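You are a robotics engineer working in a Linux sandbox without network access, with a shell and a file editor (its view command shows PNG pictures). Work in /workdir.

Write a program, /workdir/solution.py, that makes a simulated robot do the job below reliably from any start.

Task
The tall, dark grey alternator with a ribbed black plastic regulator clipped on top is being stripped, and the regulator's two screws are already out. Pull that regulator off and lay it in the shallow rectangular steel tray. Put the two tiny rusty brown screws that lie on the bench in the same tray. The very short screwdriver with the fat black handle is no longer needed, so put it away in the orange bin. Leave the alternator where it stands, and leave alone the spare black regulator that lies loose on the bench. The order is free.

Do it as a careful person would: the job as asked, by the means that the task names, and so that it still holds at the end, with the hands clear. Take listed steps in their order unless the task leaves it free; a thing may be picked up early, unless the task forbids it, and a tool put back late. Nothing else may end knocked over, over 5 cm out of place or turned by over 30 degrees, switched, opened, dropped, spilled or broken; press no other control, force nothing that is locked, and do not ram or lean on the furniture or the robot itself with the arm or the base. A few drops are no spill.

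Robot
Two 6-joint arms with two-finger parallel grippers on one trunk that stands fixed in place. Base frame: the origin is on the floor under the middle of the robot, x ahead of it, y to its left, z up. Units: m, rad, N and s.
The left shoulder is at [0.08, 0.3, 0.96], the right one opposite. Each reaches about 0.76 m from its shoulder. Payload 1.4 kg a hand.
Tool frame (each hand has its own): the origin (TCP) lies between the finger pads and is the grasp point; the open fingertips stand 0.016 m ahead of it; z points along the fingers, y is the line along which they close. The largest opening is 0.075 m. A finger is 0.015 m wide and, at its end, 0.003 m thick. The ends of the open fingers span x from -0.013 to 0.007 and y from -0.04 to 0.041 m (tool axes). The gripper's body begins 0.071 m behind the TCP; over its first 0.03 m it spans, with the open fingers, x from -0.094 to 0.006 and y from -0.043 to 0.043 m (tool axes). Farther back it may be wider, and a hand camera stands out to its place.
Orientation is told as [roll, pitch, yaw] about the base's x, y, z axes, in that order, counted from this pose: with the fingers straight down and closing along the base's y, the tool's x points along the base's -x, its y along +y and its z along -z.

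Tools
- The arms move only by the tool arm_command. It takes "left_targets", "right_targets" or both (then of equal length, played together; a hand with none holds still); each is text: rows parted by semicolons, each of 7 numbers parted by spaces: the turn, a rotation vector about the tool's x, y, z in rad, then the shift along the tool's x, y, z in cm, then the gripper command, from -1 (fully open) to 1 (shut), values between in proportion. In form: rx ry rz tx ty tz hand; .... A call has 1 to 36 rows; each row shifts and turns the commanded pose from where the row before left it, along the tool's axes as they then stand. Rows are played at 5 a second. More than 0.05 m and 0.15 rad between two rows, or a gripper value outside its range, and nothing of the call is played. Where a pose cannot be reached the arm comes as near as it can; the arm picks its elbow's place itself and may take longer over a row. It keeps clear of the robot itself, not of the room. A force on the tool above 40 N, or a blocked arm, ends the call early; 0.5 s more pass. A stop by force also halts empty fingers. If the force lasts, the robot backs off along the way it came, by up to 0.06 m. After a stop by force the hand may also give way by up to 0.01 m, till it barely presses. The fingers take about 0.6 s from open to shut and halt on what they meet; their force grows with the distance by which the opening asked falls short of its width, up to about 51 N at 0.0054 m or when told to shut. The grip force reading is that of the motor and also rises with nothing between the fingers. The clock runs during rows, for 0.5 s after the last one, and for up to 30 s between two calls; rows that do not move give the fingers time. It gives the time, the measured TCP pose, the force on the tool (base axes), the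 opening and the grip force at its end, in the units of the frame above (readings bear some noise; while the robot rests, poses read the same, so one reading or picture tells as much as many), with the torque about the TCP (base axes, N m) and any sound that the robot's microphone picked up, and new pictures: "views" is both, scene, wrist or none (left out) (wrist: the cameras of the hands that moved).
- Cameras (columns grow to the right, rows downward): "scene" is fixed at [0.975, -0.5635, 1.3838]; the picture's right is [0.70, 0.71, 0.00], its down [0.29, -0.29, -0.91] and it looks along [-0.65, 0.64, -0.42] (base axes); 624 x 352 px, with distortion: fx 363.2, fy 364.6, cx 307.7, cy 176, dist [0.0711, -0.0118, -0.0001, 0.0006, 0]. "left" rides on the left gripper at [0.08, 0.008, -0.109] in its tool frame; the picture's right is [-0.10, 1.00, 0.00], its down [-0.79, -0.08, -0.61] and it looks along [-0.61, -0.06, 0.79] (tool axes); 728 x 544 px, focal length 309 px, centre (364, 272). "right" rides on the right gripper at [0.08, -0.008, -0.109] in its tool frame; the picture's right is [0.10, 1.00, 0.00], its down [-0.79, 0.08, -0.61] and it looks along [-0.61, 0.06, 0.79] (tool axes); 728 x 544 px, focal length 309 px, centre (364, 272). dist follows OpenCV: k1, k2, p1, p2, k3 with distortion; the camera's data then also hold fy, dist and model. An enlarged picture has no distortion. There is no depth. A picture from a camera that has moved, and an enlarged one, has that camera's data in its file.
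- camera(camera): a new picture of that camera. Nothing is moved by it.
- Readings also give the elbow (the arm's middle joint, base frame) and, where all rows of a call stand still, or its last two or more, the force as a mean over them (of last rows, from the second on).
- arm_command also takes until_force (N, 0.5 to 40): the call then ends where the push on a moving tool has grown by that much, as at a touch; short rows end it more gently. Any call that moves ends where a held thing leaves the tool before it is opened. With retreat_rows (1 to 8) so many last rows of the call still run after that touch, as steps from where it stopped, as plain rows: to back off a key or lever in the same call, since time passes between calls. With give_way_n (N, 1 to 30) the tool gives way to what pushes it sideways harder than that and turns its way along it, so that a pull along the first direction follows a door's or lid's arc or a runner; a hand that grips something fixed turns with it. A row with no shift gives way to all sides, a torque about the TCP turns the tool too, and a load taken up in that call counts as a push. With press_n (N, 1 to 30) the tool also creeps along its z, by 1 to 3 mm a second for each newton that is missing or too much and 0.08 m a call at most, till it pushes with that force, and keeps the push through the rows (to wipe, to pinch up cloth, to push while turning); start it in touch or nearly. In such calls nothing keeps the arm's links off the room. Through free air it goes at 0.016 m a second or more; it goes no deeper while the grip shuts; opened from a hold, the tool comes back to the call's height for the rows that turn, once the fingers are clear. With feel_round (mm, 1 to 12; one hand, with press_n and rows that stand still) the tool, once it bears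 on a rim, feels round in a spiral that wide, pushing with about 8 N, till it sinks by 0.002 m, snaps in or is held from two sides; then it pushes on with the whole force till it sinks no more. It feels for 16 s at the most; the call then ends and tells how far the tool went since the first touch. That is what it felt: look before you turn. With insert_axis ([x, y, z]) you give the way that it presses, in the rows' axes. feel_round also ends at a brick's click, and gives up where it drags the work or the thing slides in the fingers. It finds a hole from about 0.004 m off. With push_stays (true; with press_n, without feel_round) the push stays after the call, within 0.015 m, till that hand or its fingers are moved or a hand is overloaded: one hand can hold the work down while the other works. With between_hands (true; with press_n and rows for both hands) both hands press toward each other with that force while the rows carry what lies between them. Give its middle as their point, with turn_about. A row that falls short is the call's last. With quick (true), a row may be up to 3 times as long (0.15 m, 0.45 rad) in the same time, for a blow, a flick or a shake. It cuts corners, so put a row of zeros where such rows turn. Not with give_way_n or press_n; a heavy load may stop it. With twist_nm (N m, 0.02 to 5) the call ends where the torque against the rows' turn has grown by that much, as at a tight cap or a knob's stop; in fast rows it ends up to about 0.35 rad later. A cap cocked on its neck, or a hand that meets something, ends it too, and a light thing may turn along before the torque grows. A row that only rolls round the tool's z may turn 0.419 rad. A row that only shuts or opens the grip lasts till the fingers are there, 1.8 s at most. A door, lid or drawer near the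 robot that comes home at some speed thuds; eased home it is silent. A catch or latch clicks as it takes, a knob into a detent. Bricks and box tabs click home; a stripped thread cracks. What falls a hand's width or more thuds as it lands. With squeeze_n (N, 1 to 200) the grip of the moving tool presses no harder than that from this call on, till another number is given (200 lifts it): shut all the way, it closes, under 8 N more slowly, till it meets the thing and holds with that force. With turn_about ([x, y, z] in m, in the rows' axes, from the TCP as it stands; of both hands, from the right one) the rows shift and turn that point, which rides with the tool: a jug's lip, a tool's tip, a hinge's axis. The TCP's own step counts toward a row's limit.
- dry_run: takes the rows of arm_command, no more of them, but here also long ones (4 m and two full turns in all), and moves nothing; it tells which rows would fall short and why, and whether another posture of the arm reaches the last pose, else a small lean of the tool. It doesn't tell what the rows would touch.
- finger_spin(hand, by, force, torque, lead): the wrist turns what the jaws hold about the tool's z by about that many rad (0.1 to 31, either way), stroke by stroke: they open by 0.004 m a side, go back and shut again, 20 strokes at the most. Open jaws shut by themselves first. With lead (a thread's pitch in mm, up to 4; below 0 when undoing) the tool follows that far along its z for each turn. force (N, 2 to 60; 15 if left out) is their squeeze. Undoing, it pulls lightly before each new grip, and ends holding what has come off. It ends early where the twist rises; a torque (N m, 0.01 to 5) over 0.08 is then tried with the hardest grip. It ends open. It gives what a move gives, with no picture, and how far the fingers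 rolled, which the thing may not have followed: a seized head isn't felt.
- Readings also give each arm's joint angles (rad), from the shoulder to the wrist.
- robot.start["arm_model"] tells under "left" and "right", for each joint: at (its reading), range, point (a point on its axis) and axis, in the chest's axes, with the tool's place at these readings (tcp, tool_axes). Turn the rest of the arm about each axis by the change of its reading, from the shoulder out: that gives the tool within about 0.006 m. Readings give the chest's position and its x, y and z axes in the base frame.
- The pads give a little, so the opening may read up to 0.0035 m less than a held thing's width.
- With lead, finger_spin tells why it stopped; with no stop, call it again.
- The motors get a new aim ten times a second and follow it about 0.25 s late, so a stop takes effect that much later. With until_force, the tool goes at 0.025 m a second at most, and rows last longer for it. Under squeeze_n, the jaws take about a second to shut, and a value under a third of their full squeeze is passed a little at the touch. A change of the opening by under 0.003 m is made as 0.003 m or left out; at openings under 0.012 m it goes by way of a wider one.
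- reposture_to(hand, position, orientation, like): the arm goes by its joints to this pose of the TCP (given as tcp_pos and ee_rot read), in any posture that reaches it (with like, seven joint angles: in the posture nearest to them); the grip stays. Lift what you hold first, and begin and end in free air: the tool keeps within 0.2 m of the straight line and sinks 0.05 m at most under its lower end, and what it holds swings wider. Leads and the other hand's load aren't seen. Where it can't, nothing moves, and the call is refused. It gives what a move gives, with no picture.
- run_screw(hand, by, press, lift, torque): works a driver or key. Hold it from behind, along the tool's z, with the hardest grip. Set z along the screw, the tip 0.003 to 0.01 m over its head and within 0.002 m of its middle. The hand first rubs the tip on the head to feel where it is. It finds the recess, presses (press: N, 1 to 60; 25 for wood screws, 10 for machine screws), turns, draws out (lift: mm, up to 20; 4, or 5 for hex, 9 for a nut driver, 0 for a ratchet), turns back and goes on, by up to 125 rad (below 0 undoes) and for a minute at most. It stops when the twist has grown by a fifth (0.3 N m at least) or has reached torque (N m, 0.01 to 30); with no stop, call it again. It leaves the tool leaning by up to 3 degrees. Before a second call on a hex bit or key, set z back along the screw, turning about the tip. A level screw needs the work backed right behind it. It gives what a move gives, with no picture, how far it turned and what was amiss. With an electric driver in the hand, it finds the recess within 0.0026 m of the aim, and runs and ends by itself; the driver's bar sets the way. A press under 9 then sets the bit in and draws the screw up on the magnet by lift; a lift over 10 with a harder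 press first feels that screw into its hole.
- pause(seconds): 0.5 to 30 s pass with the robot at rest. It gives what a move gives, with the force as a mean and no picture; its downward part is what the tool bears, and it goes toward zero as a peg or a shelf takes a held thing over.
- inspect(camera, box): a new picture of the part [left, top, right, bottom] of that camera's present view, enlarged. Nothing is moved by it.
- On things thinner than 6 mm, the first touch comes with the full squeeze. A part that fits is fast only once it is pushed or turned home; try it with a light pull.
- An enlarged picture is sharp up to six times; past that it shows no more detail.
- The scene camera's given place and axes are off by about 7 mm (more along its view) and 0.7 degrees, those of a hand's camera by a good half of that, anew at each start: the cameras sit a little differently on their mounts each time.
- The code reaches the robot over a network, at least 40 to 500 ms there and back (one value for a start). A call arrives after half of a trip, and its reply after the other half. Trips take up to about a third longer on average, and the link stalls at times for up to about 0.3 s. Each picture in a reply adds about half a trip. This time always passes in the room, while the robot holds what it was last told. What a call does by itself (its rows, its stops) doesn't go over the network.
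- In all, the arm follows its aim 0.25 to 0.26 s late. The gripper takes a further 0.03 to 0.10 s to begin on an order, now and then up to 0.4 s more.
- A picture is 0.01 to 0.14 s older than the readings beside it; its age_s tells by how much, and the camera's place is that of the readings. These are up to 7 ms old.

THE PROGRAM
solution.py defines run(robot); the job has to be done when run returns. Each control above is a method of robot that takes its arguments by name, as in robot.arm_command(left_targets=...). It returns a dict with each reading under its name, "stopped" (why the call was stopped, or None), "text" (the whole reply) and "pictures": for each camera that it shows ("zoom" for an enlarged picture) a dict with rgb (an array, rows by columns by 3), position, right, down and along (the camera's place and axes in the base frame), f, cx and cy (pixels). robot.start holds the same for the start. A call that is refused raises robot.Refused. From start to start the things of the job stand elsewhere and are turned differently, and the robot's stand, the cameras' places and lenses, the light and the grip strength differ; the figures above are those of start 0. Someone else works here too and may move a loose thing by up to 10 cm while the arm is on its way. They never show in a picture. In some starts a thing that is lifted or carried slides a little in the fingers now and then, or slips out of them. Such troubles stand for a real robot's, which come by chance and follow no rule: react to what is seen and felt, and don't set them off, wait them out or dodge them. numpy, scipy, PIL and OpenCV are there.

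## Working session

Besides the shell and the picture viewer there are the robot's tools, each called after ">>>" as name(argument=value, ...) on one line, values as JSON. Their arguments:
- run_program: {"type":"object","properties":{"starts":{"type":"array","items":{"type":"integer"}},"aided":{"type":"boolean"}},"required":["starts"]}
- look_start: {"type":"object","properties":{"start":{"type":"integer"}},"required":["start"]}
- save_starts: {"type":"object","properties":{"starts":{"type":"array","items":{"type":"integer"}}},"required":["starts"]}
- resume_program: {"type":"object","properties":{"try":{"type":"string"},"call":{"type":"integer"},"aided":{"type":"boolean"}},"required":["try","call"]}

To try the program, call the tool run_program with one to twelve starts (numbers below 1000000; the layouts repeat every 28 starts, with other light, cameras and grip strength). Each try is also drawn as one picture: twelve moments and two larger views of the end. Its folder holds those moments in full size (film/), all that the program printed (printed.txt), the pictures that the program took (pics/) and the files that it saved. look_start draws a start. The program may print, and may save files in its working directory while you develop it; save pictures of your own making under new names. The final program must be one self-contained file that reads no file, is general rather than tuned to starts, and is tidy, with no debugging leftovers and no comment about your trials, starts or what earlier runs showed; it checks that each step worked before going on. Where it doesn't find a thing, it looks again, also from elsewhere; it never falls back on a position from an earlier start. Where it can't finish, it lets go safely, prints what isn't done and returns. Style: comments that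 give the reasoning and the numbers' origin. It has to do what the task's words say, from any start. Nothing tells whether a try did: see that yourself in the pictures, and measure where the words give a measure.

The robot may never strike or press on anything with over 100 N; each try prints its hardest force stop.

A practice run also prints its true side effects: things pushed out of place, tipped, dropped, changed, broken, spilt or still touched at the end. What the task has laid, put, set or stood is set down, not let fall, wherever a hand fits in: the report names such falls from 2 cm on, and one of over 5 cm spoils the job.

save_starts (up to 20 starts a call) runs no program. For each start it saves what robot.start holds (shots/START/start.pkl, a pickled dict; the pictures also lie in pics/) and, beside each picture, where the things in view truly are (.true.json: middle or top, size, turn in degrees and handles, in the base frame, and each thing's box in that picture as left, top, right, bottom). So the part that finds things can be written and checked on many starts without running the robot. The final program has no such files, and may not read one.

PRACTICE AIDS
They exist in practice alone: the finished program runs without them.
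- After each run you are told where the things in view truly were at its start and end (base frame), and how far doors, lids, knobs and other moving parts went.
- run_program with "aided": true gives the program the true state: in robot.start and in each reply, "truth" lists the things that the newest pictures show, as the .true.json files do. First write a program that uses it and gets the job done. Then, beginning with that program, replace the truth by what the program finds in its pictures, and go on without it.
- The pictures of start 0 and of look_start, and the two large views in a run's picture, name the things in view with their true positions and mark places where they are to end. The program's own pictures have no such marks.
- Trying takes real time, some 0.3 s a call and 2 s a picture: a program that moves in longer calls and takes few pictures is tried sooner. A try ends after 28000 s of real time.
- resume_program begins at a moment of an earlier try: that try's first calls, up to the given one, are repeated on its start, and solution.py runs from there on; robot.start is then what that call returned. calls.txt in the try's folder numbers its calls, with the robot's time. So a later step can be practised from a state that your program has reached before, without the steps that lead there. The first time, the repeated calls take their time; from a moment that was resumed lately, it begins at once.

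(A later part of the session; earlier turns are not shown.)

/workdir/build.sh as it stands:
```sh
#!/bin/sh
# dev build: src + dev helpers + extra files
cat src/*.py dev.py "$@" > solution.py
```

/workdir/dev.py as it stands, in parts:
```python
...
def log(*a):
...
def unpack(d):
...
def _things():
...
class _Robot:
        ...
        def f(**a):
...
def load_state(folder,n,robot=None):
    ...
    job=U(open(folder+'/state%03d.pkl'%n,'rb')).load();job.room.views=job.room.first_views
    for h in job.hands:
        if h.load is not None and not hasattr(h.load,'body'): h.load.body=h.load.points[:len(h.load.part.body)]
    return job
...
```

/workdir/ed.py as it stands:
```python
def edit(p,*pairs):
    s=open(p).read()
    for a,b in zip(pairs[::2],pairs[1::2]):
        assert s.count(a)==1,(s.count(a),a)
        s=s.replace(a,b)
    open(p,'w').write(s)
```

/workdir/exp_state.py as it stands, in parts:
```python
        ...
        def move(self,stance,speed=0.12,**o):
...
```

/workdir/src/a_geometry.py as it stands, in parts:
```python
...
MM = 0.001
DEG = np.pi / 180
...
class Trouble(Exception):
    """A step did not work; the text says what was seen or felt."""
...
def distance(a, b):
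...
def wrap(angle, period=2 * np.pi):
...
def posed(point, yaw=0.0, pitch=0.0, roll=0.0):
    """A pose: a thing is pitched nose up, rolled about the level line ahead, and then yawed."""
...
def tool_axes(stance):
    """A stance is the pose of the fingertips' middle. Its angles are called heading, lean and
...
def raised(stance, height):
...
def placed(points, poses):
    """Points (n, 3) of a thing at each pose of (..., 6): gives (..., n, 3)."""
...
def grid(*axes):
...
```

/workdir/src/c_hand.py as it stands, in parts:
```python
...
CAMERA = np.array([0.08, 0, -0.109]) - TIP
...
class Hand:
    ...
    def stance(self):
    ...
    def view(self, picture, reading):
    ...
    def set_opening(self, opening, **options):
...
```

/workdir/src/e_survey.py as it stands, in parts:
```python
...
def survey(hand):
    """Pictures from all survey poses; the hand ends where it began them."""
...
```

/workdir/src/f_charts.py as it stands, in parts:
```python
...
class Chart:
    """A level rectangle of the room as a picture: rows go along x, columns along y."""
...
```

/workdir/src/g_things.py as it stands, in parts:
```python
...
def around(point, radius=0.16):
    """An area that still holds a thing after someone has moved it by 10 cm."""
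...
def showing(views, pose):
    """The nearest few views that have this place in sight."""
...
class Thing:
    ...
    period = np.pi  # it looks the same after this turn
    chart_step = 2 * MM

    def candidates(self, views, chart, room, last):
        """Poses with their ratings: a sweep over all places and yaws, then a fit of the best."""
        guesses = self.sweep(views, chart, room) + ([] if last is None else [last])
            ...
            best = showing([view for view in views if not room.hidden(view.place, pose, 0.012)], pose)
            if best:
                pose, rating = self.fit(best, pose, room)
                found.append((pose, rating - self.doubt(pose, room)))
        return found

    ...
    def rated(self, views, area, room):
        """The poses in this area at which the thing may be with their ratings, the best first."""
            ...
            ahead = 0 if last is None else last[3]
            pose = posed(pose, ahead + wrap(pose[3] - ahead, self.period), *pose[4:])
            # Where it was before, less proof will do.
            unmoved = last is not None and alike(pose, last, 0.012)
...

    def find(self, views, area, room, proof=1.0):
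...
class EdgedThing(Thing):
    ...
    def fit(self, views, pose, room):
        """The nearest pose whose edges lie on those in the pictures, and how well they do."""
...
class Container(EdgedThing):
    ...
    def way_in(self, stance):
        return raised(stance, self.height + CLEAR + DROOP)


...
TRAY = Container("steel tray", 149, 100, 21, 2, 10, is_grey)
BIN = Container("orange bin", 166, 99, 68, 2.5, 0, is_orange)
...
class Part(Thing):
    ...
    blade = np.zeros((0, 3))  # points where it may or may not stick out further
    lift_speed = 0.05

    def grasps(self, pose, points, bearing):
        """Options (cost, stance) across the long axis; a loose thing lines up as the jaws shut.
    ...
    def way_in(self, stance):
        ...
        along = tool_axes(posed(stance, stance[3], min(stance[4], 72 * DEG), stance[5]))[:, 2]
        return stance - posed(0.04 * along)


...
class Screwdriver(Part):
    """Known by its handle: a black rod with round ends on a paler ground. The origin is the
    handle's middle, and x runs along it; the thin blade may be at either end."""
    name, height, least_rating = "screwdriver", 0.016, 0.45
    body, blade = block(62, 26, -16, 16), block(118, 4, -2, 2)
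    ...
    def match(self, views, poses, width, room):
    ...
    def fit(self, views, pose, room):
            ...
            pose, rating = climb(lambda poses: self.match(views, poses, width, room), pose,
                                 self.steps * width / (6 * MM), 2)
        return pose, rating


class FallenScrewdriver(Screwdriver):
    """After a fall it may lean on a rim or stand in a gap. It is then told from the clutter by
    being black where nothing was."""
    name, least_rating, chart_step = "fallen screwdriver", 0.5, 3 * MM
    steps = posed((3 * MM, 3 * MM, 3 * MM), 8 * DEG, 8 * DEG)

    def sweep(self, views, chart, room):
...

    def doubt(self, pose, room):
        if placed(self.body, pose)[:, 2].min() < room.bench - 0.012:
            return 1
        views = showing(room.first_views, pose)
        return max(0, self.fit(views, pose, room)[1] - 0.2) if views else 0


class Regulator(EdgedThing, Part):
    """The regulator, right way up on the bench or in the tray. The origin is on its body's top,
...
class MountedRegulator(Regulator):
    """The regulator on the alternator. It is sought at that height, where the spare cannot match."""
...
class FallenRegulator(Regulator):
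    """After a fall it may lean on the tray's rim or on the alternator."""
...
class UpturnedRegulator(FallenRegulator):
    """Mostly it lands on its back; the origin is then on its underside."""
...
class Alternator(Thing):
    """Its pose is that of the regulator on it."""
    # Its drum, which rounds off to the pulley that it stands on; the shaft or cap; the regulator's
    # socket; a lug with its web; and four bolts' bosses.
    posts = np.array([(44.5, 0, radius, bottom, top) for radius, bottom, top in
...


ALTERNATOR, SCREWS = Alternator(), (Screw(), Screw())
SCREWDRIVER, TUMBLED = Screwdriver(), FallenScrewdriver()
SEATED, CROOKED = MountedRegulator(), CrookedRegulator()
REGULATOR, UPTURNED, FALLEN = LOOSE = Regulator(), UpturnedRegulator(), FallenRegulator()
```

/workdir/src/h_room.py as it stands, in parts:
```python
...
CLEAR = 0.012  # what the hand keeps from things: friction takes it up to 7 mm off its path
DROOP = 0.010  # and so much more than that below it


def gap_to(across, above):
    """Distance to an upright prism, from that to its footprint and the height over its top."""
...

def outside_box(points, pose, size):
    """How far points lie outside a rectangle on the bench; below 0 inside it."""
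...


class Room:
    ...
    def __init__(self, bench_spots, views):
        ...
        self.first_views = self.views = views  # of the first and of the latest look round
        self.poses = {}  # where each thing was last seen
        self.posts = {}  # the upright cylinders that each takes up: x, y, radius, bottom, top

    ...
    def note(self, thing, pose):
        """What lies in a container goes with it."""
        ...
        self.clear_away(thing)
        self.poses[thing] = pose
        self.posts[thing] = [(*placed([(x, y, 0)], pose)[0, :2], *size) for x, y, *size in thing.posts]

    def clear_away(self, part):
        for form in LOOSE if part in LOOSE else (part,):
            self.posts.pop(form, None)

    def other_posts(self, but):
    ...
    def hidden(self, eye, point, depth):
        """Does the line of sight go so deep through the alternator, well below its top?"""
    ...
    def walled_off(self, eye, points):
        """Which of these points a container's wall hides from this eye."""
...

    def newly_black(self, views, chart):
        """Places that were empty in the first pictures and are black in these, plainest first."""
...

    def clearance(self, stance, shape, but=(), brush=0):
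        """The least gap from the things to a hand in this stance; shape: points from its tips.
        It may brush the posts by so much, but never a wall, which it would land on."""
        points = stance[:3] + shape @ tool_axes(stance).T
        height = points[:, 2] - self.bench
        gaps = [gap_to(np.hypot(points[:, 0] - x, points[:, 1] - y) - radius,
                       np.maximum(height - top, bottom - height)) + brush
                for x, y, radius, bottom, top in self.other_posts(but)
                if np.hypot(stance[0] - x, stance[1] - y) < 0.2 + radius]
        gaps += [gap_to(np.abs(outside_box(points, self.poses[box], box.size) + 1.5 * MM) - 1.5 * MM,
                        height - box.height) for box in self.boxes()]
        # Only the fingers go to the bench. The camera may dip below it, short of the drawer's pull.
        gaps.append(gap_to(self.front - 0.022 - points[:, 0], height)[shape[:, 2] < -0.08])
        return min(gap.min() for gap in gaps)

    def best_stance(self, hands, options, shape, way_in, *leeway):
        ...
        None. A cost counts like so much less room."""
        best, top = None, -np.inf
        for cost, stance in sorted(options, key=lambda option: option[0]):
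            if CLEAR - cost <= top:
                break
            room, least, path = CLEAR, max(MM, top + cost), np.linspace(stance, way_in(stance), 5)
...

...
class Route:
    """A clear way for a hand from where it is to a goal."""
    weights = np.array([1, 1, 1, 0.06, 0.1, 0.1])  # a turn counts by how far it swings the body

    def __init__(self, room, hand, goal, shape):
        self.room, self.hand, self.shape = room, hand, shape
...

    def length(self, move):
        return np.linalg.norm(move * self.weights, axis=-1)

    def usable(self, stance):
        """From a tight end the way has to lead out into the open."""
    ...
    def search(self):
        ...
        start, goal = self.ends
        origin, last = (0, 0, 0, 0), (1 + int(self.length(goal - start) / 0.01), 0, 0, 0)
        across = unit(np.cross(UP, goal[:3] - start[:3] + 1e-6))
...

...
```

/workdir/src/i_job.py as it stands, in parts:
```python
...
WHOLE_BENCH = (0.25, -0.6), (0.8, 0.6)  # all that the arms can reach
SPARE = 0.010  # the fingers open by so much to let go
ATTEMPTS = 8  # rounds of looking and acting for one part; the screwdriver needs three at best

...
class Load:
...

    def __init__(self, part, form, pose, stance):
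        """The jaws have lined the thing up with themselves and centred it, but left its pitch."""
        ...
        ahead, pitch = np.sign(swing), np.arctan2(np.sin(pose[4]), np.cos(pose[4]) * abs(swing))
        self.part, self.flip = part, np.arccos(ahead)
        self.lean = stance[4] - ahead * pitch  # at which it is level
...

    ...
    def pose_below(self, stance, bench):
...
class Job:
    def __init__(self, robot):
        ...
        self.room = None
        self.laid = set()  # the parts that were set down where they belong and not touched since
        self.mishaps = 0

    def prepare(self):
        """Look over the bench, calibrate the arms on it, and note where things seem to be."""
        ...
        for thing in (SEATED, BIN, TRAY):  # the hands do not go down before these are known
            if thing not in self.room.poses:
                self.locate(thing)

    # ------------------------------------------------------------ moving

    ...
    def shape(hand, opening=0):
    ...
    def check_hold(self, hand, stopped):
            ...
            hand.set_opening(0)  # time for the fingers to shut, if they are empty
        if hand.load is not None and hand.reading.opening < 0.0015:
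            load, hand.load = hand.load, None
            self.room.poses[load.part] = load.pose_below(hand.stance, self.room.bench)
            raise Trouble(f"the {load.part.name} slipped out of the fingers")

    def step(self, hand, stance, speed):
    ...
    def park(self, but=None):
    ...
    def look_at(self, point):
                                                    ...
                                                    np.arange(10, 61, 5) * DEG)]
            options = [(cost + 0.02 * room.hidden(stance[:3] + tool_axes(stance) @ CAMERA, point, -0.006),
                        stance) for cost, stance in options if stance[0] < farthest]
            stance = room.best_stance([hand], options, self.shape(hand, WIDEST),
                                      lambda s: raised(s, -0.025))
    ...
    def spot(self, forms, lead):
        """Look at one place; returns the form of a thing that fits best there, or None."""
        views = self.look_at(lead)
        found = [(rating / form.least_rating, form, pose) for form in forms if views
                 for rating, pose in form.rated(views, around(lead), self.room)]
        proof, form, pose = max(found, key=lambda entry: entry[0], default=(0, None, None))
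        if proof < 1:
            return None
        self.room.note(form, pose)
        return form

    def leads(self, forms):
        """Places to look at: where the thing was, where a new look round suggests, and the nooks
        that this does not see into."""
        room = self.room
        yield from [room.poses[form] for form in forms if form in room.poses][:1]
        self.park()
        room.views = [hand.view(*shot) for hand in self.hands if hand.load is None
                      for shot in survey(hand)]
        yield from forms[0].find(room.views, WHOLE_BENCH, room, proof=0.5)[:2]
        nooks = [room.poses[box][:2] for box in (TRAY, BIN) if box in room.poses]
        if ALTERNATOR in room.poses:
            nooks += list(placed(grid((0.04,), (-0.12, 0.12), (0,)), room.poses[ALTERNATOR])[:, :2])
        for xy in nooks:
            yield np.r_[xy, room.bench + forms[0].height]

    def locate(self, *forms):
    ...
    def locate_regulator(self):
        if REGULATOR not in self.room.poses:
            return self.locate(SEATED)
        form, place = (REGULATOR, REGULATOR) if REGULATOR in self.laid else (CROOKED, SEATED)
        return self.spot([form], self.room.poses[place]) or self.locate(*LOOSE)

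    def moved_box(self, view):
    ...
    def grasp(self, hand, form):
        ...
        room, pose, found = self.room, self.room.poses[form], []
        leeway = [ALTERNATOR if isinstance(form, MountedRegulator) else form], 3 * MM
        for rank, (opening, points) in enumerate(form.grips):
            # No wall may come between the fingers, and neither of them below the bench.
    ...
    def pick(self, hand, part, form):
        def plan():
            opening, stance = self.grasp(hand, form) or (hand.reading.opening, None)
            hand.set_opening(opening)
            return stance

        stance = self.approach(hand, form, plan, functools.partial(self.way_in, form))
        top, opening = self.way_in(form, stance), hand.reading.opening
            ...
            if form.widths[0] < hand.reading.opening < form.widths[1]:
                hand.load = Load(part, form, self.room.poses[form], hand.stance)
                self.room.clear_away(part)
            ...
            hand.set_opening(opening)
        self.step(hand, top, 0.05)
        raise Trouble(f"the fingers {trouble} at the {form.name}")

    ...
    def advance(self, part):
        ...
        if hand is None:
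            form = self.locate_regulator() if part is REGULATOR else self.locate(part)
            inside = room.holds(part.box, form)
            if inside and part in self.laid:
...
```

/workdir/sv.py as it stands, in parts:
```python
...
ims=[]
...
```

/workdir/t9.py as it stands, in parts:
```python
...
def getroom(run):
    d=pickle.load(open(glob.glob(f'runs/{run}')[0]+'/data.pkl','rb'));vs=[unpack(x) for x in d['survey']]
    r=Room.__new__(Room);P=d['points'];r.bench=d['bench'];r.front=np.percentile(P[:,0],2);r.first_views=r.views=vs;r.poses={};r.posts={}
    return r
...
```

```bash
cd /workdir; cat > /tmp/e.py <<'EOF'
exec(open('ed.py').read())
edit('src/g_things.py',
'''            if best:
                pose, rating = self.fit(best, pose, room)
''','''            if len(best) >= min(len(views), self.least_views):
                pose, rating = self.fit(best, pose, room)
''',
'''    chart_step = 2 * MM

    def candidates(self, views, chart, room, last):
        """Poses with''','''    chart_step, least_views = 2 * MM, 1

    def candidates(self, views, chart, room, last):
        """Poses with''',
'''            pose = posed(pose, ahead + wrap(pose[3] - ahead, self.period), *pose[4:])
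''','''            yaw = ahead + wrap(pose[3] - ahead, self.period)
            pose = posed(pose, yaw, *pose[4:] * np.cos(yaw - pose[3]))
''',
'''"screwdriver", 0.016, 0.45''','''"screwdriver", 0.016, 0.38''',
'''                                 self.steps * width / (6 * MM), 2)
        return pose, rating
''','''                                 self.steps * width / (6 * MM), 2)
        return pose, rating

    def doubt(self, pose, room):
        """What looked like it in the first pictures, beside itself, is a shadow or another thing."""
        first, views = room.first_poses.get(SCREWDRIVER, pose), showing(room.first_views, pose)
        if distance(first[:3], pose[:3]) < 0.03 or not views:
            return 0
        return max(0, self.match(views, pose[None], 4 * MM, room)[0])
''',
'''    name, least_rating, chart_step = "fallen screwdriver", 0.5, 3 * MM
''','''    name, least_rating, least_views, chart_step = "fallen screwdriver", 0.44, 2, 3 * MM
''',
'''        if placed(self.body, pose)[:, 2].min() < room.bench - 0.012:
            return 1
        views = showing(room.first_views, pose)
        return max(0, self.fit(views, pose, room)[1] - 0.2) if views else 0
''','''        """It neither floats nor sinks into the bench by more than the fit's error."""
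        body = placed(self.body, pose)
        gap = min(body[:, 2].min() - room.bench, room.gap(body, but=DRIVER_FORMS))
        return super().doubt(pose, room) + max(0, abs(gap) - 0.008) / 0.03
''',
'''    """Its pose is that of the regulator on it."""
''','''    """Its pose is that of the regulator on it."""
    height = MountedRegulator.height
''',
'SCREWDRIVER, TUMBLED = Screwdriver(), FallenScrewdriver()','SCREWDRIVER, TUMBLED = DRIVER_FORMS = Screwdriver(), FallenScrewdriver()',
'''REGULATOR, UPTURNED, FALLEN = LOOSE = Regulator(), UpturnedRegulator(), FallenRegulator()
''','''REGULATOR, UPTURNED, FALLEN = LOOSE = Regulator(), UpturnedRegulator(), FallenRegulator()


def forms_of(thing):
    return next((forms for forms in (DRIVER_FORMS, LOOSE) if thing in forms), (thing,))
''')
edit('src/h_room.py',
'''        self.poses = {}  # where each thing was last seen
''','''        self.first_poses, self.poses = {}, {}  # where each thing was first and last seen
''',
'''        self.poses[thing] = pose
        self.posts[thing] = [(*placed([(x, y, 0)], pose)[0, :2], *size) for x, y, *size in thing.posts]

    def clear_away(self, part):
        for form in LOOSE if part in LOOSE else (part,):
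            self.posts.pop(form, None)
''','''        for form in forms_of(thing):
            self.poses.pop(form, None)
        self.poses[thing], self.posts[thing] = pose, []
        for x, y, radius, bottom, top in thing.posts:
            x, y, z = placed([(x, y, 0)], pose)[0]
            self.posts[thing].append((x, y, radius, bottom, top + max(0, z - self.bench - thing.height)))

    def clear_away(self, part):
        for form in forms_of(part):
            self.posts.pop(form, None)
''',
'''    def clearance(self, stance, shape, but=(), brush=0):
        """The least gap from the things to a hand in this stance; shape: points from its tips.
        It may brush the posts by so much, but never a wall, which it would land on."""
        points = stance[:3] + shape @ tool_axes(stance).T
        height = points[:, 2] - self.bench
''','''    def gap(self, points, but=(), brush=0):
        """The least gap from the things to these points. They may brush the posts by so much, but
        never a wall, which they would land on."""
        height = points[:, 2] - self.bench
''',
'''                if np.hypot(stance[0] - x, stance[1] - y) < 0.2 + radius]
''','''                if np.hypot(points[0, 0] - x, points[0, 1] - y) < 0.22 + radius]
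''',
'''        # Only the fingers go to the bench. The camera may dip below it, short of the drawer's pull.
        gaps.append(gap_to(self.front - 0.022 - points[:, 0], height)[shape[:, 2] < -0.08])
        return min(gap.min() for gap in gaps)
''','''        return min((gap.min() for gap in gaps), default=1)

    def clearance(self, stance, shape, *leeway):
        """The least gap from the things to a hand in this stance; shape: points from its tips."""
        points = stance[:3] + shape @ tool_axes(stance).T
        # Only the fingers go to the bench. The camera may dip below it, short of the drawer's pull.
        x, _, z = points[shape[:, 2] < -0.08].T
        return min(self.gap(points, *leeway), gap_to(self.front - 0.022 - x, z - self.bench).min())
''',
'''        best, top = None, -np.inf
        for cost''','''        best, top = None, -np.inf
        for snag in self.snags:
            options = [(cost + 0.008 * (sweep_of(stance - snag) < 0.015), stance) for cost, stance in options]
        for cost''',
'''        self.posts = {}  # the upright''','''        self.snags = []  # the stances that did not work
        self.posts = {}  # the upright''',
'''    weights = np.array([1, 1, 1, 0.06, 0.1, 0.1])  # a turn counts by how far it swings the body

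''','''
''',
'''    def length(self, move):
        return np.linalg.norm(move * self.weights, axis=-1)

''','',
'''def outside_box(''','''def sweep_of(move):
    """The length of a move between two stances."""
    return np.linalg.norm(move * LEVERS, axis=-1)


def outside_box(''',
'''DROOP = 0.010  # and so much more than that below it
''','''DROOP = 0.010  # and so much more than that below it
LEVERS = np.array([1, 1, 1, 0.06, 0.1, 0.1])  # a turn counts by how far it swings the hand's body
''')
s=open('src/h_room.py').read().replace('self.length(','sweep_of(').replace('self.weights','LEVERS');open('src/h_room.py','w').write(s)
edit('src/i_job.py',
'''            if thing not in self.room.poses:
                self.locate(thing)
''','''            if thing not in self.room.poses:
                self.locate(thing)
        self.room.first_poses = dict(self.room.poses)
''',
'''        if hand.load is not None and hand.reading.opening < 0.0015:
            load, hand.load = hand.load, None
            self.room.poses[load.part] = load.pose_below(hand.stance, self.room.bench)
''','''        if hand.load is not None and hand.reading.opening < 0.5 * hand.load.part.widths[0]:
            load, hand.load = hand.load, None
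            self.room.poses[load.part] = load.pose_below(hand.stance, self.room.bench)
            lowest = hand.stance[2] + (load.body @ tool_axes(hand.stance)[2]).min()
            if lowest - self.room.bench < HARMLESS_FALL:
                self.laid.add(load.part)
            hand.set_opening(0.02)  # the fingers may have caught an end of it
''',
'''ATTEMPTS = 8''','''HARMLESS_FALL = 0.045  # a part that falls into its place from higher up is laid down anew
ATTEMPTS = 8''',
'''        self.laid = set()  # the parts that were set down where they belong and not touched since
''','''        self.laid = set()  # the parts that came down gently and were not touched since
''',
'''            options = [(cost + 0.02 * room.hidden(stance[:3] + tool_axes(stance) @ CAMERA, point, -0.006),
                        stance) for cost, stance in options if stance[0] < farthest]
''','''            options = [(cost + 0.02 * room.obscured(stance[:3] + tool_axes(stance) @ CAMERA, point),
                        stance) for cost, stance in options if stance[0] < farthest]
''',
'''        """Look at one place; returns the form of a thing that fits best there, or None."""
        views = self.look_at(lead)
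        found = [(rating / form.least_rating, form, pose) for form in forms if views
                 for rating, pose in form.rated(views, around(lead), self.room)]
        proof, form, pose = max(found, key=lambda entry: entry[0], default=(0, None, None))
        if proof < 1:
            return None
        self.room.note(form, pose)
        return form
''','''        """Look at one place; returns the form of a thing that fits best there, or None. A good
        match that lies well aside gets a look of its own, and the two looks are rated together."""
        views = []
        for _ in range(2):
            views += self.look_at(lead)
            found = [(rating / form.least_rating, form, pose) for form in forms if views
                     for rating, pose in form.rated(views, around(lead), self.room)]
            proof, form, pose = max(found, key=lambda entry: entry[0], default=(0, None, lead))
            if proof < 0.75 or distance(pose[:3], lead[:3]) < 0.04:
                break
            lead = pose
        if proof < 1:
            return None
        self.room.note(form, pose)
        return form
''',
'''        """Places to look at: where the thing was, where a new look round suggests, and the nooks
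        that this does not see into."""
        room = self.room
        yield from [room.poses[form] for form in forms if form in room.poses][:1]
        self.park()
        room.views = [hand.view(*shot) for hand in self.hands if hand.load is None
                      for shot in survey(hand)]
        yield from forms[0].find(room.views, WHOLE_BENCH, room, proof=0.5)[:2]
        nooks = [room.poses[box][:2] for box in (TRAY, BIN) if box in room.poses]
        if ALTERNATOR in room.poses:
            nooks += list(placed(grid((0.04,), (-0.12, 0.12), (0,)), room.poses[ALTERNATOR])[:, :2])
        for xy in nooks:
            yield np.r_[xy, room.bench + forms[0].height]
''','''        """Places to look at: where the thing was and the nooks near that, what a new look round
        suggests, and the other nooks."""
        room = self.room
        last = [room.poses[form] for form in forms if form in room.poses][:1]
        nooks = [placed([offset], room.poses[thing])[0, :2] for thing, offset in NOOKS
                 if thing in room.poses and isinstance(forms[0], Part)]
        nooks = [np.r_[xy, room.bench + forms[0].height] for xy in nooks]
        near = [bool(last) and distance(nook[:2], last[0][:2]) < 0.12 for nook in nooks]
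        yield from last + [nook for nook, is_near in zip(nooks, near) if is_near]
        self.park()
        room.views = [hand.view(*shot) for hand in self.hands if hand.load is None
                      for shot in survey(hand)]
        yield from forms[0].find(room.views, WHOLE_BENCH, room, proof=0.5)[:2]
        if len(forms) > 1:
            yield from room.newly_black(room.views, Chart(*WHOLE_BENCH, 3 * MM))[:3]
        yield from (nook for nook, is_near in zip(nooks, near) if not is_near)
''',
'''SPARE = 0.010''','''# What a look from the front misses: behind the near walls, and on either side of the alternator.
NOOKS = [(TRAY, (-0.065, 0, 0)), (BIN, (-0.04, 0, 0)), (ALTERNATOR, (0.04, -0.12, 0)),
         (ALTERNATOR, (0.04, 0.12, 0))]
SPARE = 0.010''',
'''        if REGULATOR not in self.room.poses:
            return self.locate(SEATED)
        form, place = (REGULATOR, REGULATOR) if REGULATOR in self.laid else (CROOKED, SEATED)
        return self.spot([form], self.room.poses[place]) or self.locate(*LOOSE)
''','''        poses = self.room.poses
        if not any(form in poses for form in LOOSE):
            return self.locate(SEATED)
        form, place = (REGULATOR, REGULATOR) if REGULATOR in self.laid else (CROOKED, SEATED)
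        return place in poses and self.spot([form], poses[place]) or self.locate(*LOOSE)
''',
'''            self.locate(thing)
            unmoved = all(''','''            if self.locate(*forms_of(thing)) is not thing:
                break
            unmoved = all(''',
'''        leeway = [ALTERNATOR if isinstance(form, MountedRegulator) else form], 3 * MM
''','''        leeway = [ALTERNATOR if isinstance(form, MountedRegulator) else form], 3 * MM
''',
'''            hand.set_opening(opening)
        self.step(hand, top, 0.05)
''','''            hand.set_opening(opening)
        self.room.snags.append(stance)
        self.step(hand, top, 0.05)
''',
'''            self.step(hand, top, 0.05)
            raise Trouble(f"the {hand.load.part.name} met''','''            self.room.snags.append(stance)
            self.step(hand, top, 0.05)
            raise Trouble(f"the {hand.load.part.name} met''',
'''else self.locate(part)
''','''else self.locate(*forms_of(part))
''')
edit('src/h_room.py','''    def newly_black(''','''    def obscured(self, eye, point):
        """0 if this eye has a free view of a point and what is round it; 1 or more if it has none."""
        patch = point[:3] + grid((-0.012, 0.012), (-0.012, 0.012), (0,))
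        return self.hidden(eye, point, -0.006) + 0.6 * self.walled_off(eye, patch).mean()

    def newly_black(''')
edit('t9.py','r.poses={};r.posts={}','r.poses={};r.posts={};r.first_poses={};r.snags=[]')
edit('t32.py','''    return r
def show''','''    f=SCREWDRIVER.find(r.views,WHOLE_BENCH,r,.7);r.first_poses={SCREWDRIVER:f[0]}
    return r
def show''')
edit('dev.py','''    for h in job.hands:
        if h.load''','''    job.room.__dict__.setdefault('snags',[])
    if 'first_poses' not in job.room.__dict__:
        job.room.first_poses={};job.room.first_poses={SCREWDRIVER:max(((SCREWDRIVER.match(showing(vs,p),p[None],3*MM,job.room)[0],p) for p in SCREWDRIVER.find(vs,WHOLE_BENCH,job.room,.7)),key=lambda e:e[0])[1]}
    for h in job.hands:
        if h.load''')
EOF
python3 /tmp/e.py; (OMP_NUM_THREADS=1 python3 t35.py 0 1 2 3 4 5 6 7 > /tmp/a.txt 2>&1 & OMP_NUM_THREADS=1 python3 t35.py 8 9 10 11 12 13 14 15 16 > /tmp/b.txt 2>&1; wait); cat /tmp/a.txt /tmp/b.txt
```

```text
0 ('027_start21', (28, 29, 30), (460, -200), (455, -185, 928))
    scre 3 0.12 [ 456 -318  896] [-1  0] | 0.09 [ 476 -175  896] [12  0] | 0.07 [ 428 -315  896] [-6  0] 0.7s
    fall 3 0.48 [ 456 -185  929] [ 72 -80] | 0.14 [483 -27 923] [-22  26] | 0.09 [ 554 -326  912] [ 26 -32] 2.1s
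1 ('027_start21', (31, 32, 33), (460, -200), (455, -185, 928))
    scre 3 0.09 [ 421 -133  896] [-88   0] | 0.05 [ 474 -185  896] [2 0] | 0.02 [ 427 -160  896] [-70   0] 0.6s
    fall 3 0.46 [ 454 -186  926] [-32 -98] | 0.13 [ 422 -136  892] [-88  -4] | -0.01 [ 636 -372  924] [44 54] 1.4s
2 ('028_start25', (28, 29, 30), (565, -180), (631, -136, 892))
    scre 3 0.46 [ 632 -136  889] [12  0] | 0.14 [ 618 -157  889] [-80   0] | 0.11 [ 634 -295  889] [6 0] 0.7s
    fall 3 0.25 [597 -23 901] [-4 18] | 0.23 [ 607 -159  913] [-80  46] | 0.09 [ 536 -230  896] [-84  -4] 1.8s
3 ('020_start14', (28, 29, 30), (520, -130), (523, -102, 894))
    scre 3 0.39 [519 -99 894] [-1  0] | 0.29 [560 -10 894] [6 0] | 0.17 [631 -70 894] [-30   0] 0.7s
    fall 3 0.44 [ 518 -100  896] [-6  6] | 0.12 [ 480 -239  902] [84  0] | 0.00 [538 -26 894] [ 24 -28] 1.8s
4 ('020_start14', (32, 33, 34), (520, -130), (523, -102, 894))
    scre 3 0.44 [518 -99 894] [0 0] | 0.09 [ 550 -185  894] [0 0] | 0.09 [637 -44 894] [-68   0] 0.6s
    fall 3 0.44 [ 516 -101  900] [ 2 -2] | 0.15 [602 -44 918] [ 42 -30] | -0.03 [ 538 -186  882] [ 0 -2] 1.9s
5 ('016_start7', (39, 40, 41), (580, -190), 'bin')
    scre 3 0.22 [544 -96 895] [-87   0] | 0.04 [ 562 -133  895] [-37   0] | 0.04 [ 520 -185  895] [88  0] 0.7s
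    fall 3 0.32 [ 544 -210  888] [-48  -8] | 0.24 [ 610 -128  951] [ 44 -26] | 0.20 [ 521 -111  921] [ 54 -36] 1.8s
6 ('017_start12', (32, 33, 34), (470, -220), '?')
    scre 3 0.68 [ 467 -220  894] [-2  0] | 0.15 [527 -95 894] [-3  0] | 0.06 [ 442 -306  894] [3 0] 0.6s
    fall 3 0.77 [ 463 -220  899] [ 0 -2] | 0.10 [ 553 -191  942] [  0 -36] | -0.07 [ 498 -185  900] [-2  2] 1.6s
7 ('017_start12', (36, 37, 38), (470, -220), '?')
    scre 3 0.23 [ 572 -186  894] [-25   0] | 0.10 [ 622 -187  894] [-87   0] | 0.09 [ 532 -171  894] [4 0] 0.4s
    fall 3 -0.30 [ 576 -105  880] [60  8] 1.2s
8 ('032_start24', (1, 2, 3), (490, -160), (538, -151, 895))
    scre 3 0.77 [ 518 -152  894] [5 0] | 0.06 [594 -98 894] [-27   0] | 0.06 [ 478 -235  894] [64  0] 0.6s
    fall 3 0.79 [ 518 -152  896] [ 6 -6] | 0.31 [ 499 -171  922] [-80  54] | -0.16 [562 -80 948] [ 36 -36] 1.8s
9 ('034_start24', (1, 2, 3), (506, -203), (535, -231, 895))
    scre 3 0.85 [ 515 -230  894] [-4  0] | 0.23 [ 451 -248  894] [89  0] | 0.02 [ 594 -328  894] [-30   0] 0.7s
    fall 3 0.87 [ 513 -229  898] [-4 -6] | 0.19 [ 453 -241  891] [88 -6] | 0.11 [512 -36 916] [ 46 -42] 1.7s
10 ('035_start23', (1, 2, 3), (545, -136), (585, -148, 895))
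    scre 3 0.69 [ 574 -140  889] [-18   0] | 0.17 [ 543 -233  889] [-88   0] | 0.12 [604  -9 889] [12  0] 0.6s
    fall 3 0.70 [ 573 -140  891] [-16  -4] | 0.18 [ 540 -238  894] [-74 -20] | 0.11 [607  -8 891] [ 4 12] 1.8s
11 ('033_start24', (1, 2, 3), (500, -182), None)
    scre 3 0.09 [ 477 -250  894] [64  0] | 0.03 [ 465 -144  894] [-86   0] | 0.01 [589 -93 894] [-38   0] 0.7s
    fall 3 0.14 [ 519 -190  895] [ 0 -8] | 0.09 [ 480 -232  898] [-88  12] | 0.02 [ 661 -206  911] [-16  58] 1.6s
12 ('036_start23', (1, 2, 3), (556, -170), None)
    scre 3 0.14 [ 543 -232  889] [89  0] | 0.06 [ 548 -201  889] [83  0] | 0.05 [626 -87 889] [-1  0] 0.8s
    fall 3 0.14 [ 533 -232  901] [-90   2] | 0.02 [630 -74 936] [ 46 -32] | -0.33 [ 583 -180  872] [ 0 -2] 1.9s
13 ('037_start23', (1, 2, 3), (562, -191), None)
    scre 3 0.07 [ 641 -297  889] [-6  0] | 0.06 [ 539 -241  889] [72  0] | 0.06 [ 524 -164  889] [-81   0] 0.8s
    fall 3 0.29 [593 -24 911] [-16   0] | 0.08 [ 535 -243  893] [80 16] | -0.13 [ 583 -180  878] [0 0] 2.1s
14 ('038_start23', (1, 2, 3), (504, 85), None)
    scre 3 0.03 [587  -3 889] [-47   0] 0.7s
    fall 3 0.34 [632 161 900] [ 38 -24] | 0.18 [614 141 911] [ 56 -24] | 0.07 [588 226 915] [ 52 -22] 1.6s
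15 ('028_start24', (1, 2, 3), (480, -100), None)
    scre 3 0.09 [530 -13 894] [-48   0] | 0.05 [ 493 -206  894] [84  0] | 0.04 [ 522 -183  894] [0 0] 0.7s
    fall 3 -0.04 [ 538 -186  885] [ 0 -4] | -0.08 [ 490 -208  887] [-88  10] | -0.20 [ 467 -138  890] [-72 -18] 1.3s
16 ('028_start24', (7, 8, 9), (480, -100), None)
    scre 3 0.10 [554 -10 894] [10  0] | 0.09 [594 -11 894] [-16   0] | 0.06 [624 -40 894] [-73   0] 0.7s
    fall 3 0.14 [599 -69 927] [ 14 -40] | -0.02 [ 549 -184  889] [0 0] | -0.29 [541 -18 889] [ 26 -32] 1.6s
```

```bash
cd /workdir; cat > /tmp/e.py <<'EOF'
exec(open('ed.py').read())
edit('src/g_things.py','"screwdriver", 0.016, 0.38','"screwdriver", 0.016, 0.35','"fallen screwdriver", 0.44, 2','"fallen screwdriver", 0.4, 2')
edit('src/i_job.py','hand.reading.opening < 0.5 * hand.load.part.widths[0]','hand.reading.opening < 0.3 * hand.load.width',
'def __init__(self, part, form, pose, stance):','def __init__(self, part, form, pose, stance, width):',
'self.part, self.flip = part, np.arccos(ahead)','self.part, self.width, self.flip = part, width, np.arccos(ahead)',
'self.room.poses[form], hand.stance)','self.room.poses[form], hand.stance, hand.reading.opening)')
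edit('dev.py',"        if h.load is not None and not hasattr(h.load,'body')","        if h.load is not None and not hasattr(h.load,'width'): h.load.width=h.reading.opening\n        if h.load is not None and not hasattr(h.load,'body')")
EOF
python3 /tmp/e.py; cat exp_res.py; sed -n 135,146p runs/027_start21/calls.txt; grep -n -B12 -A3 "slipped" runs/027_start21/log.txt | cut -c1-170 | head -40
```

```text
# dev: resume harness; res.txt = "start [only-name]"
_run0=run
def run(robot):
    a=open('/workdir/res.txt').read().split()
    if 'arm_model' not in robot.start: robot.start['arm_model']=pickle.load(open('/workdir/shots/%s/start.pkl'%a[0],'rb'))['arm_model']
    pr=Job.prepare
    def prepare(job):
        for h in job.hands:
            h.move(raised(h.stance,.03)) if h.stance[2]<1.0 else None
            h.set_opening(.075)
        pr(job)
        if 'fallen' in a: job.room.poses[REGULATOR]=job.room.poses[TRAY]+posed((-.03,.04,0))
    Job.prepare=prepare
    if len(a)>1:
        pa=Job.put_away
        Job.put_away=lambda s,p:pa(s,p) if p.name==a[1] else None
    _run0(robot)
135 272.6 s arm_command
136 273.4 s arm_command
137 275.1 s arm_command
138 276.7 s arm_command
139 278.1 s arm_command
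140 281.4 s arm_command
141 282.8 s arm_command
142 285.3 s arm_command
143 287.3 s arm_command
144 287.4 s camera
145 289.3 s arm_command
146 289.4 s camera
187-   creep [ 0.1  0.4 -9.8] [-0.3 -0.  -5.5] [-1.9 -0.7  1.3]
188-   creep [-0.5 -0.2 -7.6] [-0.8 -0.3 -6.8] [-2.1 -0.7  1.7]
189-   creep [ 0.7  0.9 -4.7] [ 0.   0.3 -6.3] [1.1 1.5 2.5]
190-   creep [-0.3  0.1 -1.7] [-0.5  0.5 -5.8] [-1.  -1.4  0.6]
191-   creep [-0.3  0.1 -0.6] [-0.8  0.6 -6.8] [-0.2  0.6  1.9]
192-  grip 25.8 [0.6 1.1 3.5]
193-   lift [ -3.9  -3.9 -11.2] 25.8 [-0.1  0.4 -3.6]
194-  stance right (array([ 475.1, -250.4,  899.9,    0.5,   10.8,    0. ]), 'room 10.5')
195-  route 101 3
196-   step right [413.  -47.3 929.8  -3.8  29.4  -1.1] [ -2.7  -2.9 -10.3] 25.8 [-1.  -0.9 -3.6]
197-STOPPED stopped in row 12 (right hand): the held thing left the tool; the commanded pose is now the measured one 281.4
198-   step right [ 461.6 -206.2  992.5   -0.4   14.9   -0.2] [-2.6  9.7 -1.1] 0.0 [-0.4 -0.1  0.7]
199:TROUBLE the screwdriver slipped out of the fingers
200-== screwdriver
201-  stance right (array([ 440.8, -216.4, 1002.1,   44.5,   15. ,    0. ]), 'room 53.6')
202-   step right [ 440.8 -216.4 1002.1   44.5   15.     0. ] [-1.   1.2 -5.6] 0.0 [7.3 0.7 2.6]
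```

```bash
cd /workdir; cat > exp_res.py <<'EOF'

# dev: resume harness with a new survey; res.txt = "RUN_startS THING x y" (first views from RUN)
def run(robot):
    L=open('/workdir/res.txt').read().strip().split('\n');open('/workdir/res.txt','w').write('\n'.join(L[1:]));a=L[0].split();log('RES',a)
    if 'arm_model' not in robot.start: robot.start['arm_model']=pickle.load(open('/workdir/shots/%d/start.pkl'%(int(a[0].split('start')[1])%28),'rb'))['arm_model']
    job=Job(_Robot(robot));part=_things()[a[1]]
    for h in job.hands:
        h.move(raised(h.stance,.03)) if h.stance[2]<1.0 else None
        h.set_opening(.075)
    job.prepare();room=job.room
    room.first_views=[unpack(x) for x in pickle.load(open('/workdir/runs/'+a[0]+'/data.pkl','rb'))['survey']]
    room.first_poses={};keep=room.poses.pop(SCREWDRIVER,None);room.first_poses={SCREWDRIVER:SCREWDRIVER.find(room.first_views,WHOLE_BENCH,room,.7)[0]}
    if keep is not None: room.poses[SCREWDRIVER]=keep
    if len(a)>2: room.clear_away(part);room.poses[part]=posed((float(a[2])*MM,float(a[3])*MM,room.bench+part.height))
    print(job.put_away(part));job.park()
EOF
echo "027_start21 SCREWDRIVER 455 -196" > res.txt; ./build.sh exp_res.py
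```

```text
(no output)
```

>>> resume_program(try="027_start21", call=141)

```text
start 21: the program ran to its end; ended at 460 s after 36 calls; force stops 0; side effects: none; picture: runs/039_start21/film.png
truly, at the start (base frame, m): worn regulator middle [0.498, 0.036, 1.022], turned -78.0 degrees; steel parts tray top [0.51, -0.125, 0.883], turned 0.0 degrees; regulator screw middle [0.404, -0.078, 0.886], turned -27.0 degrees; steel parts tray middle [0.51, -0.125, 0.891], turned 0.0 degrees; regulator screw middle [0.416, -0.13, 0.886], turned 169.0 degrees; stubby screwdriver middle [0.545, 0.237, 0.896], turned -90.0 degrees; orange parts bin middle [0.49, -0.25, 0.915], turned 0.0 degrees; red test lead middle [0.401, 0.185, 0.831]; black test lead middle [0.401, 0.154, 0.806]; red test probe middle [0.434, 0.151, 0.885], turned -22.0 degrees; red tool tin middle [0.471, 0.413, 0.892], turned -19.0 degrees; cross bit middle [0.463, 0.424, 0.89], turned -105.0 degrees; cross-peen hammer middle [0.46, -0.535, 0.894], turned -102.0 degrees; multimeter dial middle [0.553, 0.312, 0.915], turned to 0.0 degrees (shut -100.0, open 100.0); red tin lid middle [0.491, 0.469, 0.892], turned to 180.0 degrees (shut 0.0, open 180.0); digital multimeter middle [0.562, 0.313, 0.901], turned -86.0 degrees
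truly, at the end (base frame, m): worn regulator middle [0.498, 0.036, 1.022], turned -78.0 degrees; steel parts tray top [0.51, -0.125, 0.883], turned 0.0 degrees; regulator screw middle [0.461, -0.143, 0.89], turned -65.0 degrees; steel parts tray middle [0.51, -0.125, 0.891], turned 0.0 degrees; regulator screw middle [0.46, -0.109, 0.89], turned 164.0 degrees; stubby screwdriver middle [0.455, -0.187, 0.946], turned -90.0 degrees; orange parts bin middle [0.49, -0.251, 0.915], turned 0.0 degrees; red tool tin middle [0.471, 0.413, 0.892], turned -19.0 degrees; cross bit middle [0.463, 0.424, 0.89], turned -105.0 degrees; cross-peen hammer middle [0.46, -0.535, 0.894], turned -102.0 degrees; red test probe middle [0.434, 0.151, 0.885], turned -22.0 degrees; multimeter dial middle [0.553, 0.312, 0.915], turned to 0.0 degrees (shut -100.0, open 100.0); red test lead middle [0.401, 0.185, 0.831]; digital multimeter middle [0.562, 0.313, 0.901], turned -86.0 degrees; red tin lid middle [0.491, 0.469, 0.892], turned to 180.0 degrees (shut 0.0, open 180.0); wrench socket middle [0.637, 0.263, 1.07], turned to 0.0 degrees (shut 0.0, open 360.0)
truly, parts that move: multimeter dial turns from -100 (shut) to 100 (open) degrees: 0 at the start, 0 to 0 on the way, 0 at the end; red tin lid turns from 0 (shut) to 180 (open) degrees: 180 at the start, 180 to 180 on the way, 180 at the end; wrench socket turns from 0 (shut) to 360 (open) degrees: 0 at the start, 0 to 0 on the way, 0 at the end; battery release button slides from 0 (shut) to 2 (open) mm: -0 at the start, -0 to -0 on the way, -0 at the end; small bench drawer slides from 0 (shut) to 320 (open) mm: 0 at the start, 0 to 0 on the way, 0 at the end; yellow hold button slides from 0 (shut) to 2 (open) mm: -0 at the start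, -0 to -0 on the way, -0 at the end; wrench trigger slides from 0 (shut) to 7 (open) mm: -0 at the start, -0 to -0 on the way, -0 at the end; wrench direction switch slides from -3 (shut) to 3 (open) mm: -3 at the start, -3 to -3 on the way, -3 at the end
the right hand finds no clear way
```

```bash
cd /workdir; cut -c1-190 runs/039_start21/log.txt | tail -42; python3 sv.py 039_start21 3 0.7 01 02 03
```

```text
  stance right (array([ 441.4, -209.4, 1004.5,   44.8,   10. ,    0. ]), 'room 57.2')
  route 17
   step right [ 441.4 -209.4 1004.5   44.8   10.     0. ] [-1.9 -2.2  2.1] 74.8 [-2.4 -1.3 -0.9]
   look01 right
  stance right (array([ 436.5, -200.9, 1004.5,   14.8,   10. ,    0. ]), 'room 63.8')
  route 5
   step right [ 436.5 -200.9 1004.5   14.8   10.     0. ] [ 0.4 -1.2  1.5] 74.8 [2.7 0.9 3.1]
   look02 right
  stance right (array([ 436. , -194.3, 1004.5,   -5.2,   10. ,    0. ]), 'room 58.2')
  route 4
   step right [ 436.  -194.3 1004.5   -5.2   10.     0. ] [ 0.4 -1.1  3.1] 74.8 [-3.8 -2.3 -1.8]
   look03 right
  find steel tray 3 0.44 [ 507 -125  901] [0 0 0] | 0.44 [ 507 -125  901] [0 0 0] | 0.18 [ 572 -126  901] [-2  0  0]
  find orange bin 3 0.65 [ 489 -248  948] [1 0 0] | 0.65 [ 489 -248  948] [1 0 0] | 0.27 [ 461 -249  948] [1 0 0]
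  find screwdriver 3 0.13 [ 472 -180  896] [5 0 0] | 0.13 [ 472 -180  896] [5 0 0] | 0.11 [557 -99 896] [-34   0   0]
  find fallen screwdriver 3 0.54 [ 455 -182  924] [ 80 -82   0] | 0.44 [ 457 -183  925] [ 36 -80   0] | 0.26 [482 -27 925] [-52  40   0]
  stance right (array([ 455.1, -180.6,  912.6,   90. ,    6. ,    0. ]), 'room 9.7')
  stance right (array([ 455.1, -180.6,  912.6,   90. ,    6. ,    0. ]), 'room 9.7')
TROUBLE the right hand finds no clear way
== screwdriver
STATE 28 advance screwdriver
  stance right (array([ 435.6, -202.5, 1029.8,   46.7,   15. ,    0. ]), 'room 46.0')
  route 7
   step right [ 435.6 -202.5 1029.8   46.7   15.     0. ] [ 0.9  2.  -5.9] 41.8 [ 2.4  0.6 -0.7]
   look04 right
  stance right (array([ 427.8, -189.9, 1029.8,   16.7,   15. ,    0. ]), 'room 45.6')
  route 5
   step right [ 427.8 -189.9 1029.8   16.7   15.     0. ] [-0.1 -1.5 -3.8] 41.8 [6.4 1.1 3.8]
   look05 right
  stance right (array([ 427.4, -175.2, 1029.8,  -13.3,   15. ,    0. ]), 'room 46.6')
  route 5
   step right [ 427.4 -175.2 1029.8  -13.3   15.     0. ] [-0.4 -0.8  2.2] 41.8 [-7.8 -3.9 -5.8]
   look06 right
  find steel tray 3 0.44 [ 508 -125  901] [0 0 0] | 0.44 [ 508 -125  901] [0 0 0] | 0.17 [ 572 -124  901] [2 0 0]
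  find orange bin 3 0.62 [ 489 -249  948] [1 0 0] | 0.62 [ 489 -249  948] [0 0 0] | 0.26 [ 458 -249  948] [0 0 0]
  find screwdriver 3 0.06 [ 474 -183  896] [-5  0  0] | 0.06 [ 425 -312  896] [-8  0  0] | 0.01 [ 550 -331  896] [2 0 0]
  find fallen screwdriver 3 0.73 [ 454 -183  927] [ 84 -80   0] | 0.49 [ 453 -183  927] [120 -82   0] | 0.44 [ 456 -183  926] [ 52 -80   0]
  stance right (array([ 454. , -181.6,  916.3,   94. ,    6. ,    0. ]), 'room 8.4')
  stance right (array([ 454. , -181.6,  916.3,   94. ,    6. ,    0. ]), 'room 8.4')
TROUBLE the right hand finds no clear way
  route 16
   step right [ 349.8 -296.5 1069.1    1.5   19.9    2.8] [ 3.3  2.8 -1.2] 41.8 [2.5 0.7 2.9]Traceback (most recent call last):
  File "/workdir/sv.py", line 5, in <module>
    st,n=n.split(':') if ':' in n else ('*',n);run=glob.glob('runs/%s_start%s'%(sys.argv[1],st))[0]
                                                   ~~~~~~~~~~~~~~~~~~~~~~~~~~~~~~~~~~~~~~~~~~~~~^^^
IndexError: list index out of range
```

View /workdir/v/a.png

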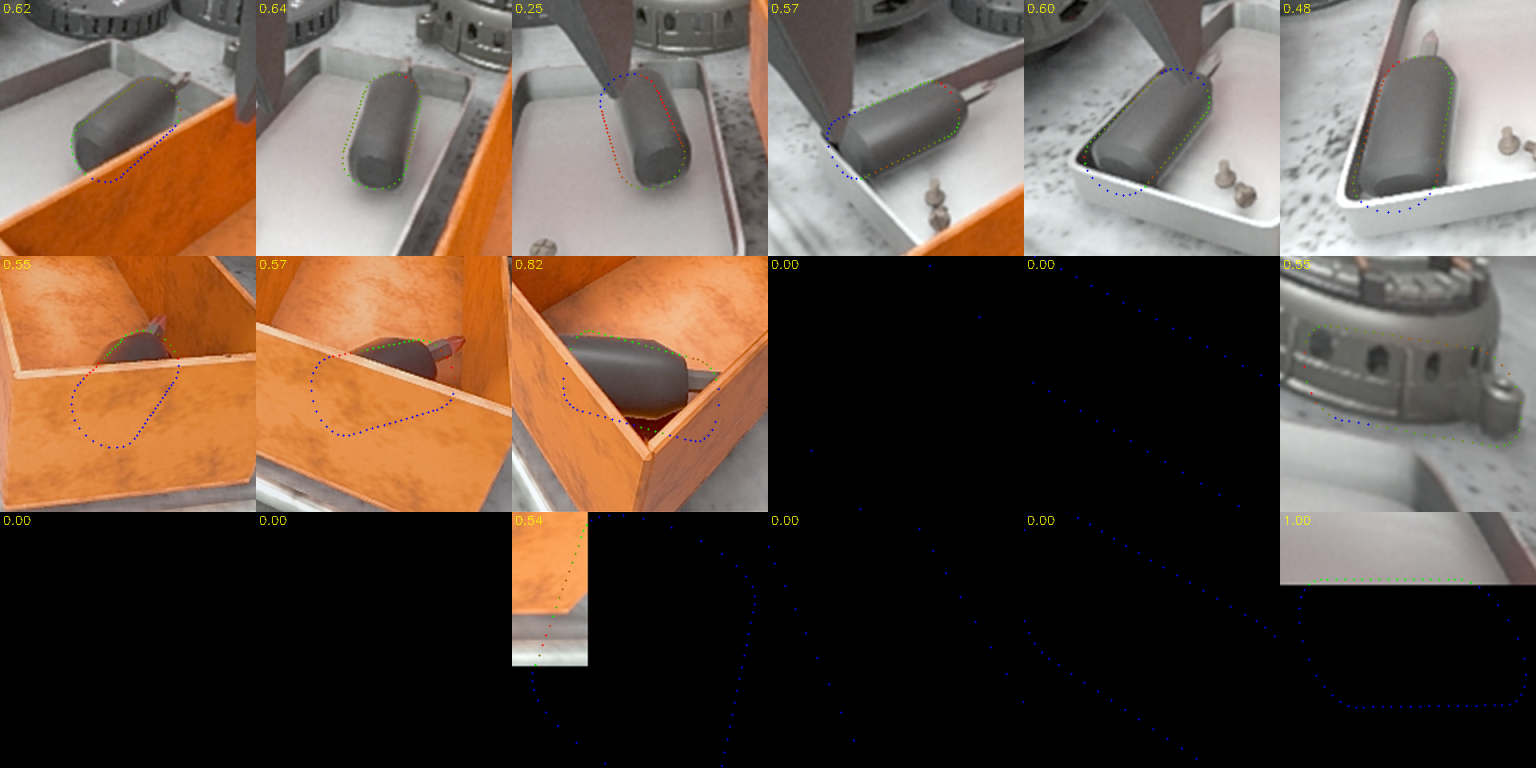

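```bash
cd /workdir; cat > /tmp/e.py <<'EOF'
exec(open('ed.py').read())
edit('src/g_things.py','''    lift_speed = 0.05

''','''    lift_speed, run_up = 0.05, 0.04

''','stance - posed(0.04 * along)','stance - posed(self.run_up * along)',
'''    steps = posed((3 * MM, 3 * MM, 3 * MM), 8 * DEG, 8 * DEG)
''','''    steps, run_up = posed((3 * MM, 3 * MM, 3 * MM), 8 * DEG, 8 * DEG), 0.09  # past its upper end
''')
EOF
python3 /tmp/e.py; echo "039_start21 28 SCREWDRIVER" > res.txt; cp runs/027_start21/data.pkl runs/039_start21/data.pkl; ./build.sh exp_state.py; sed -n 1,3p runs/039_start21/calls.txt; sed -n 26,30p runs/039_start21/calls.txt;  tail -3 runs/039_start21/calls.txt
```

```text
1 1.6 s arm_command
2 3.2 s arm_command
3 4.8 s arm_command
26 79.8 s arm_command
27 80.0 s camera
28 80.9 s inspect
29 82.9 s arm_command
30 83.9 s arm_command
175 412.1 s camera
176 428.2 s arm_command
177 460.2 s arm_command
```

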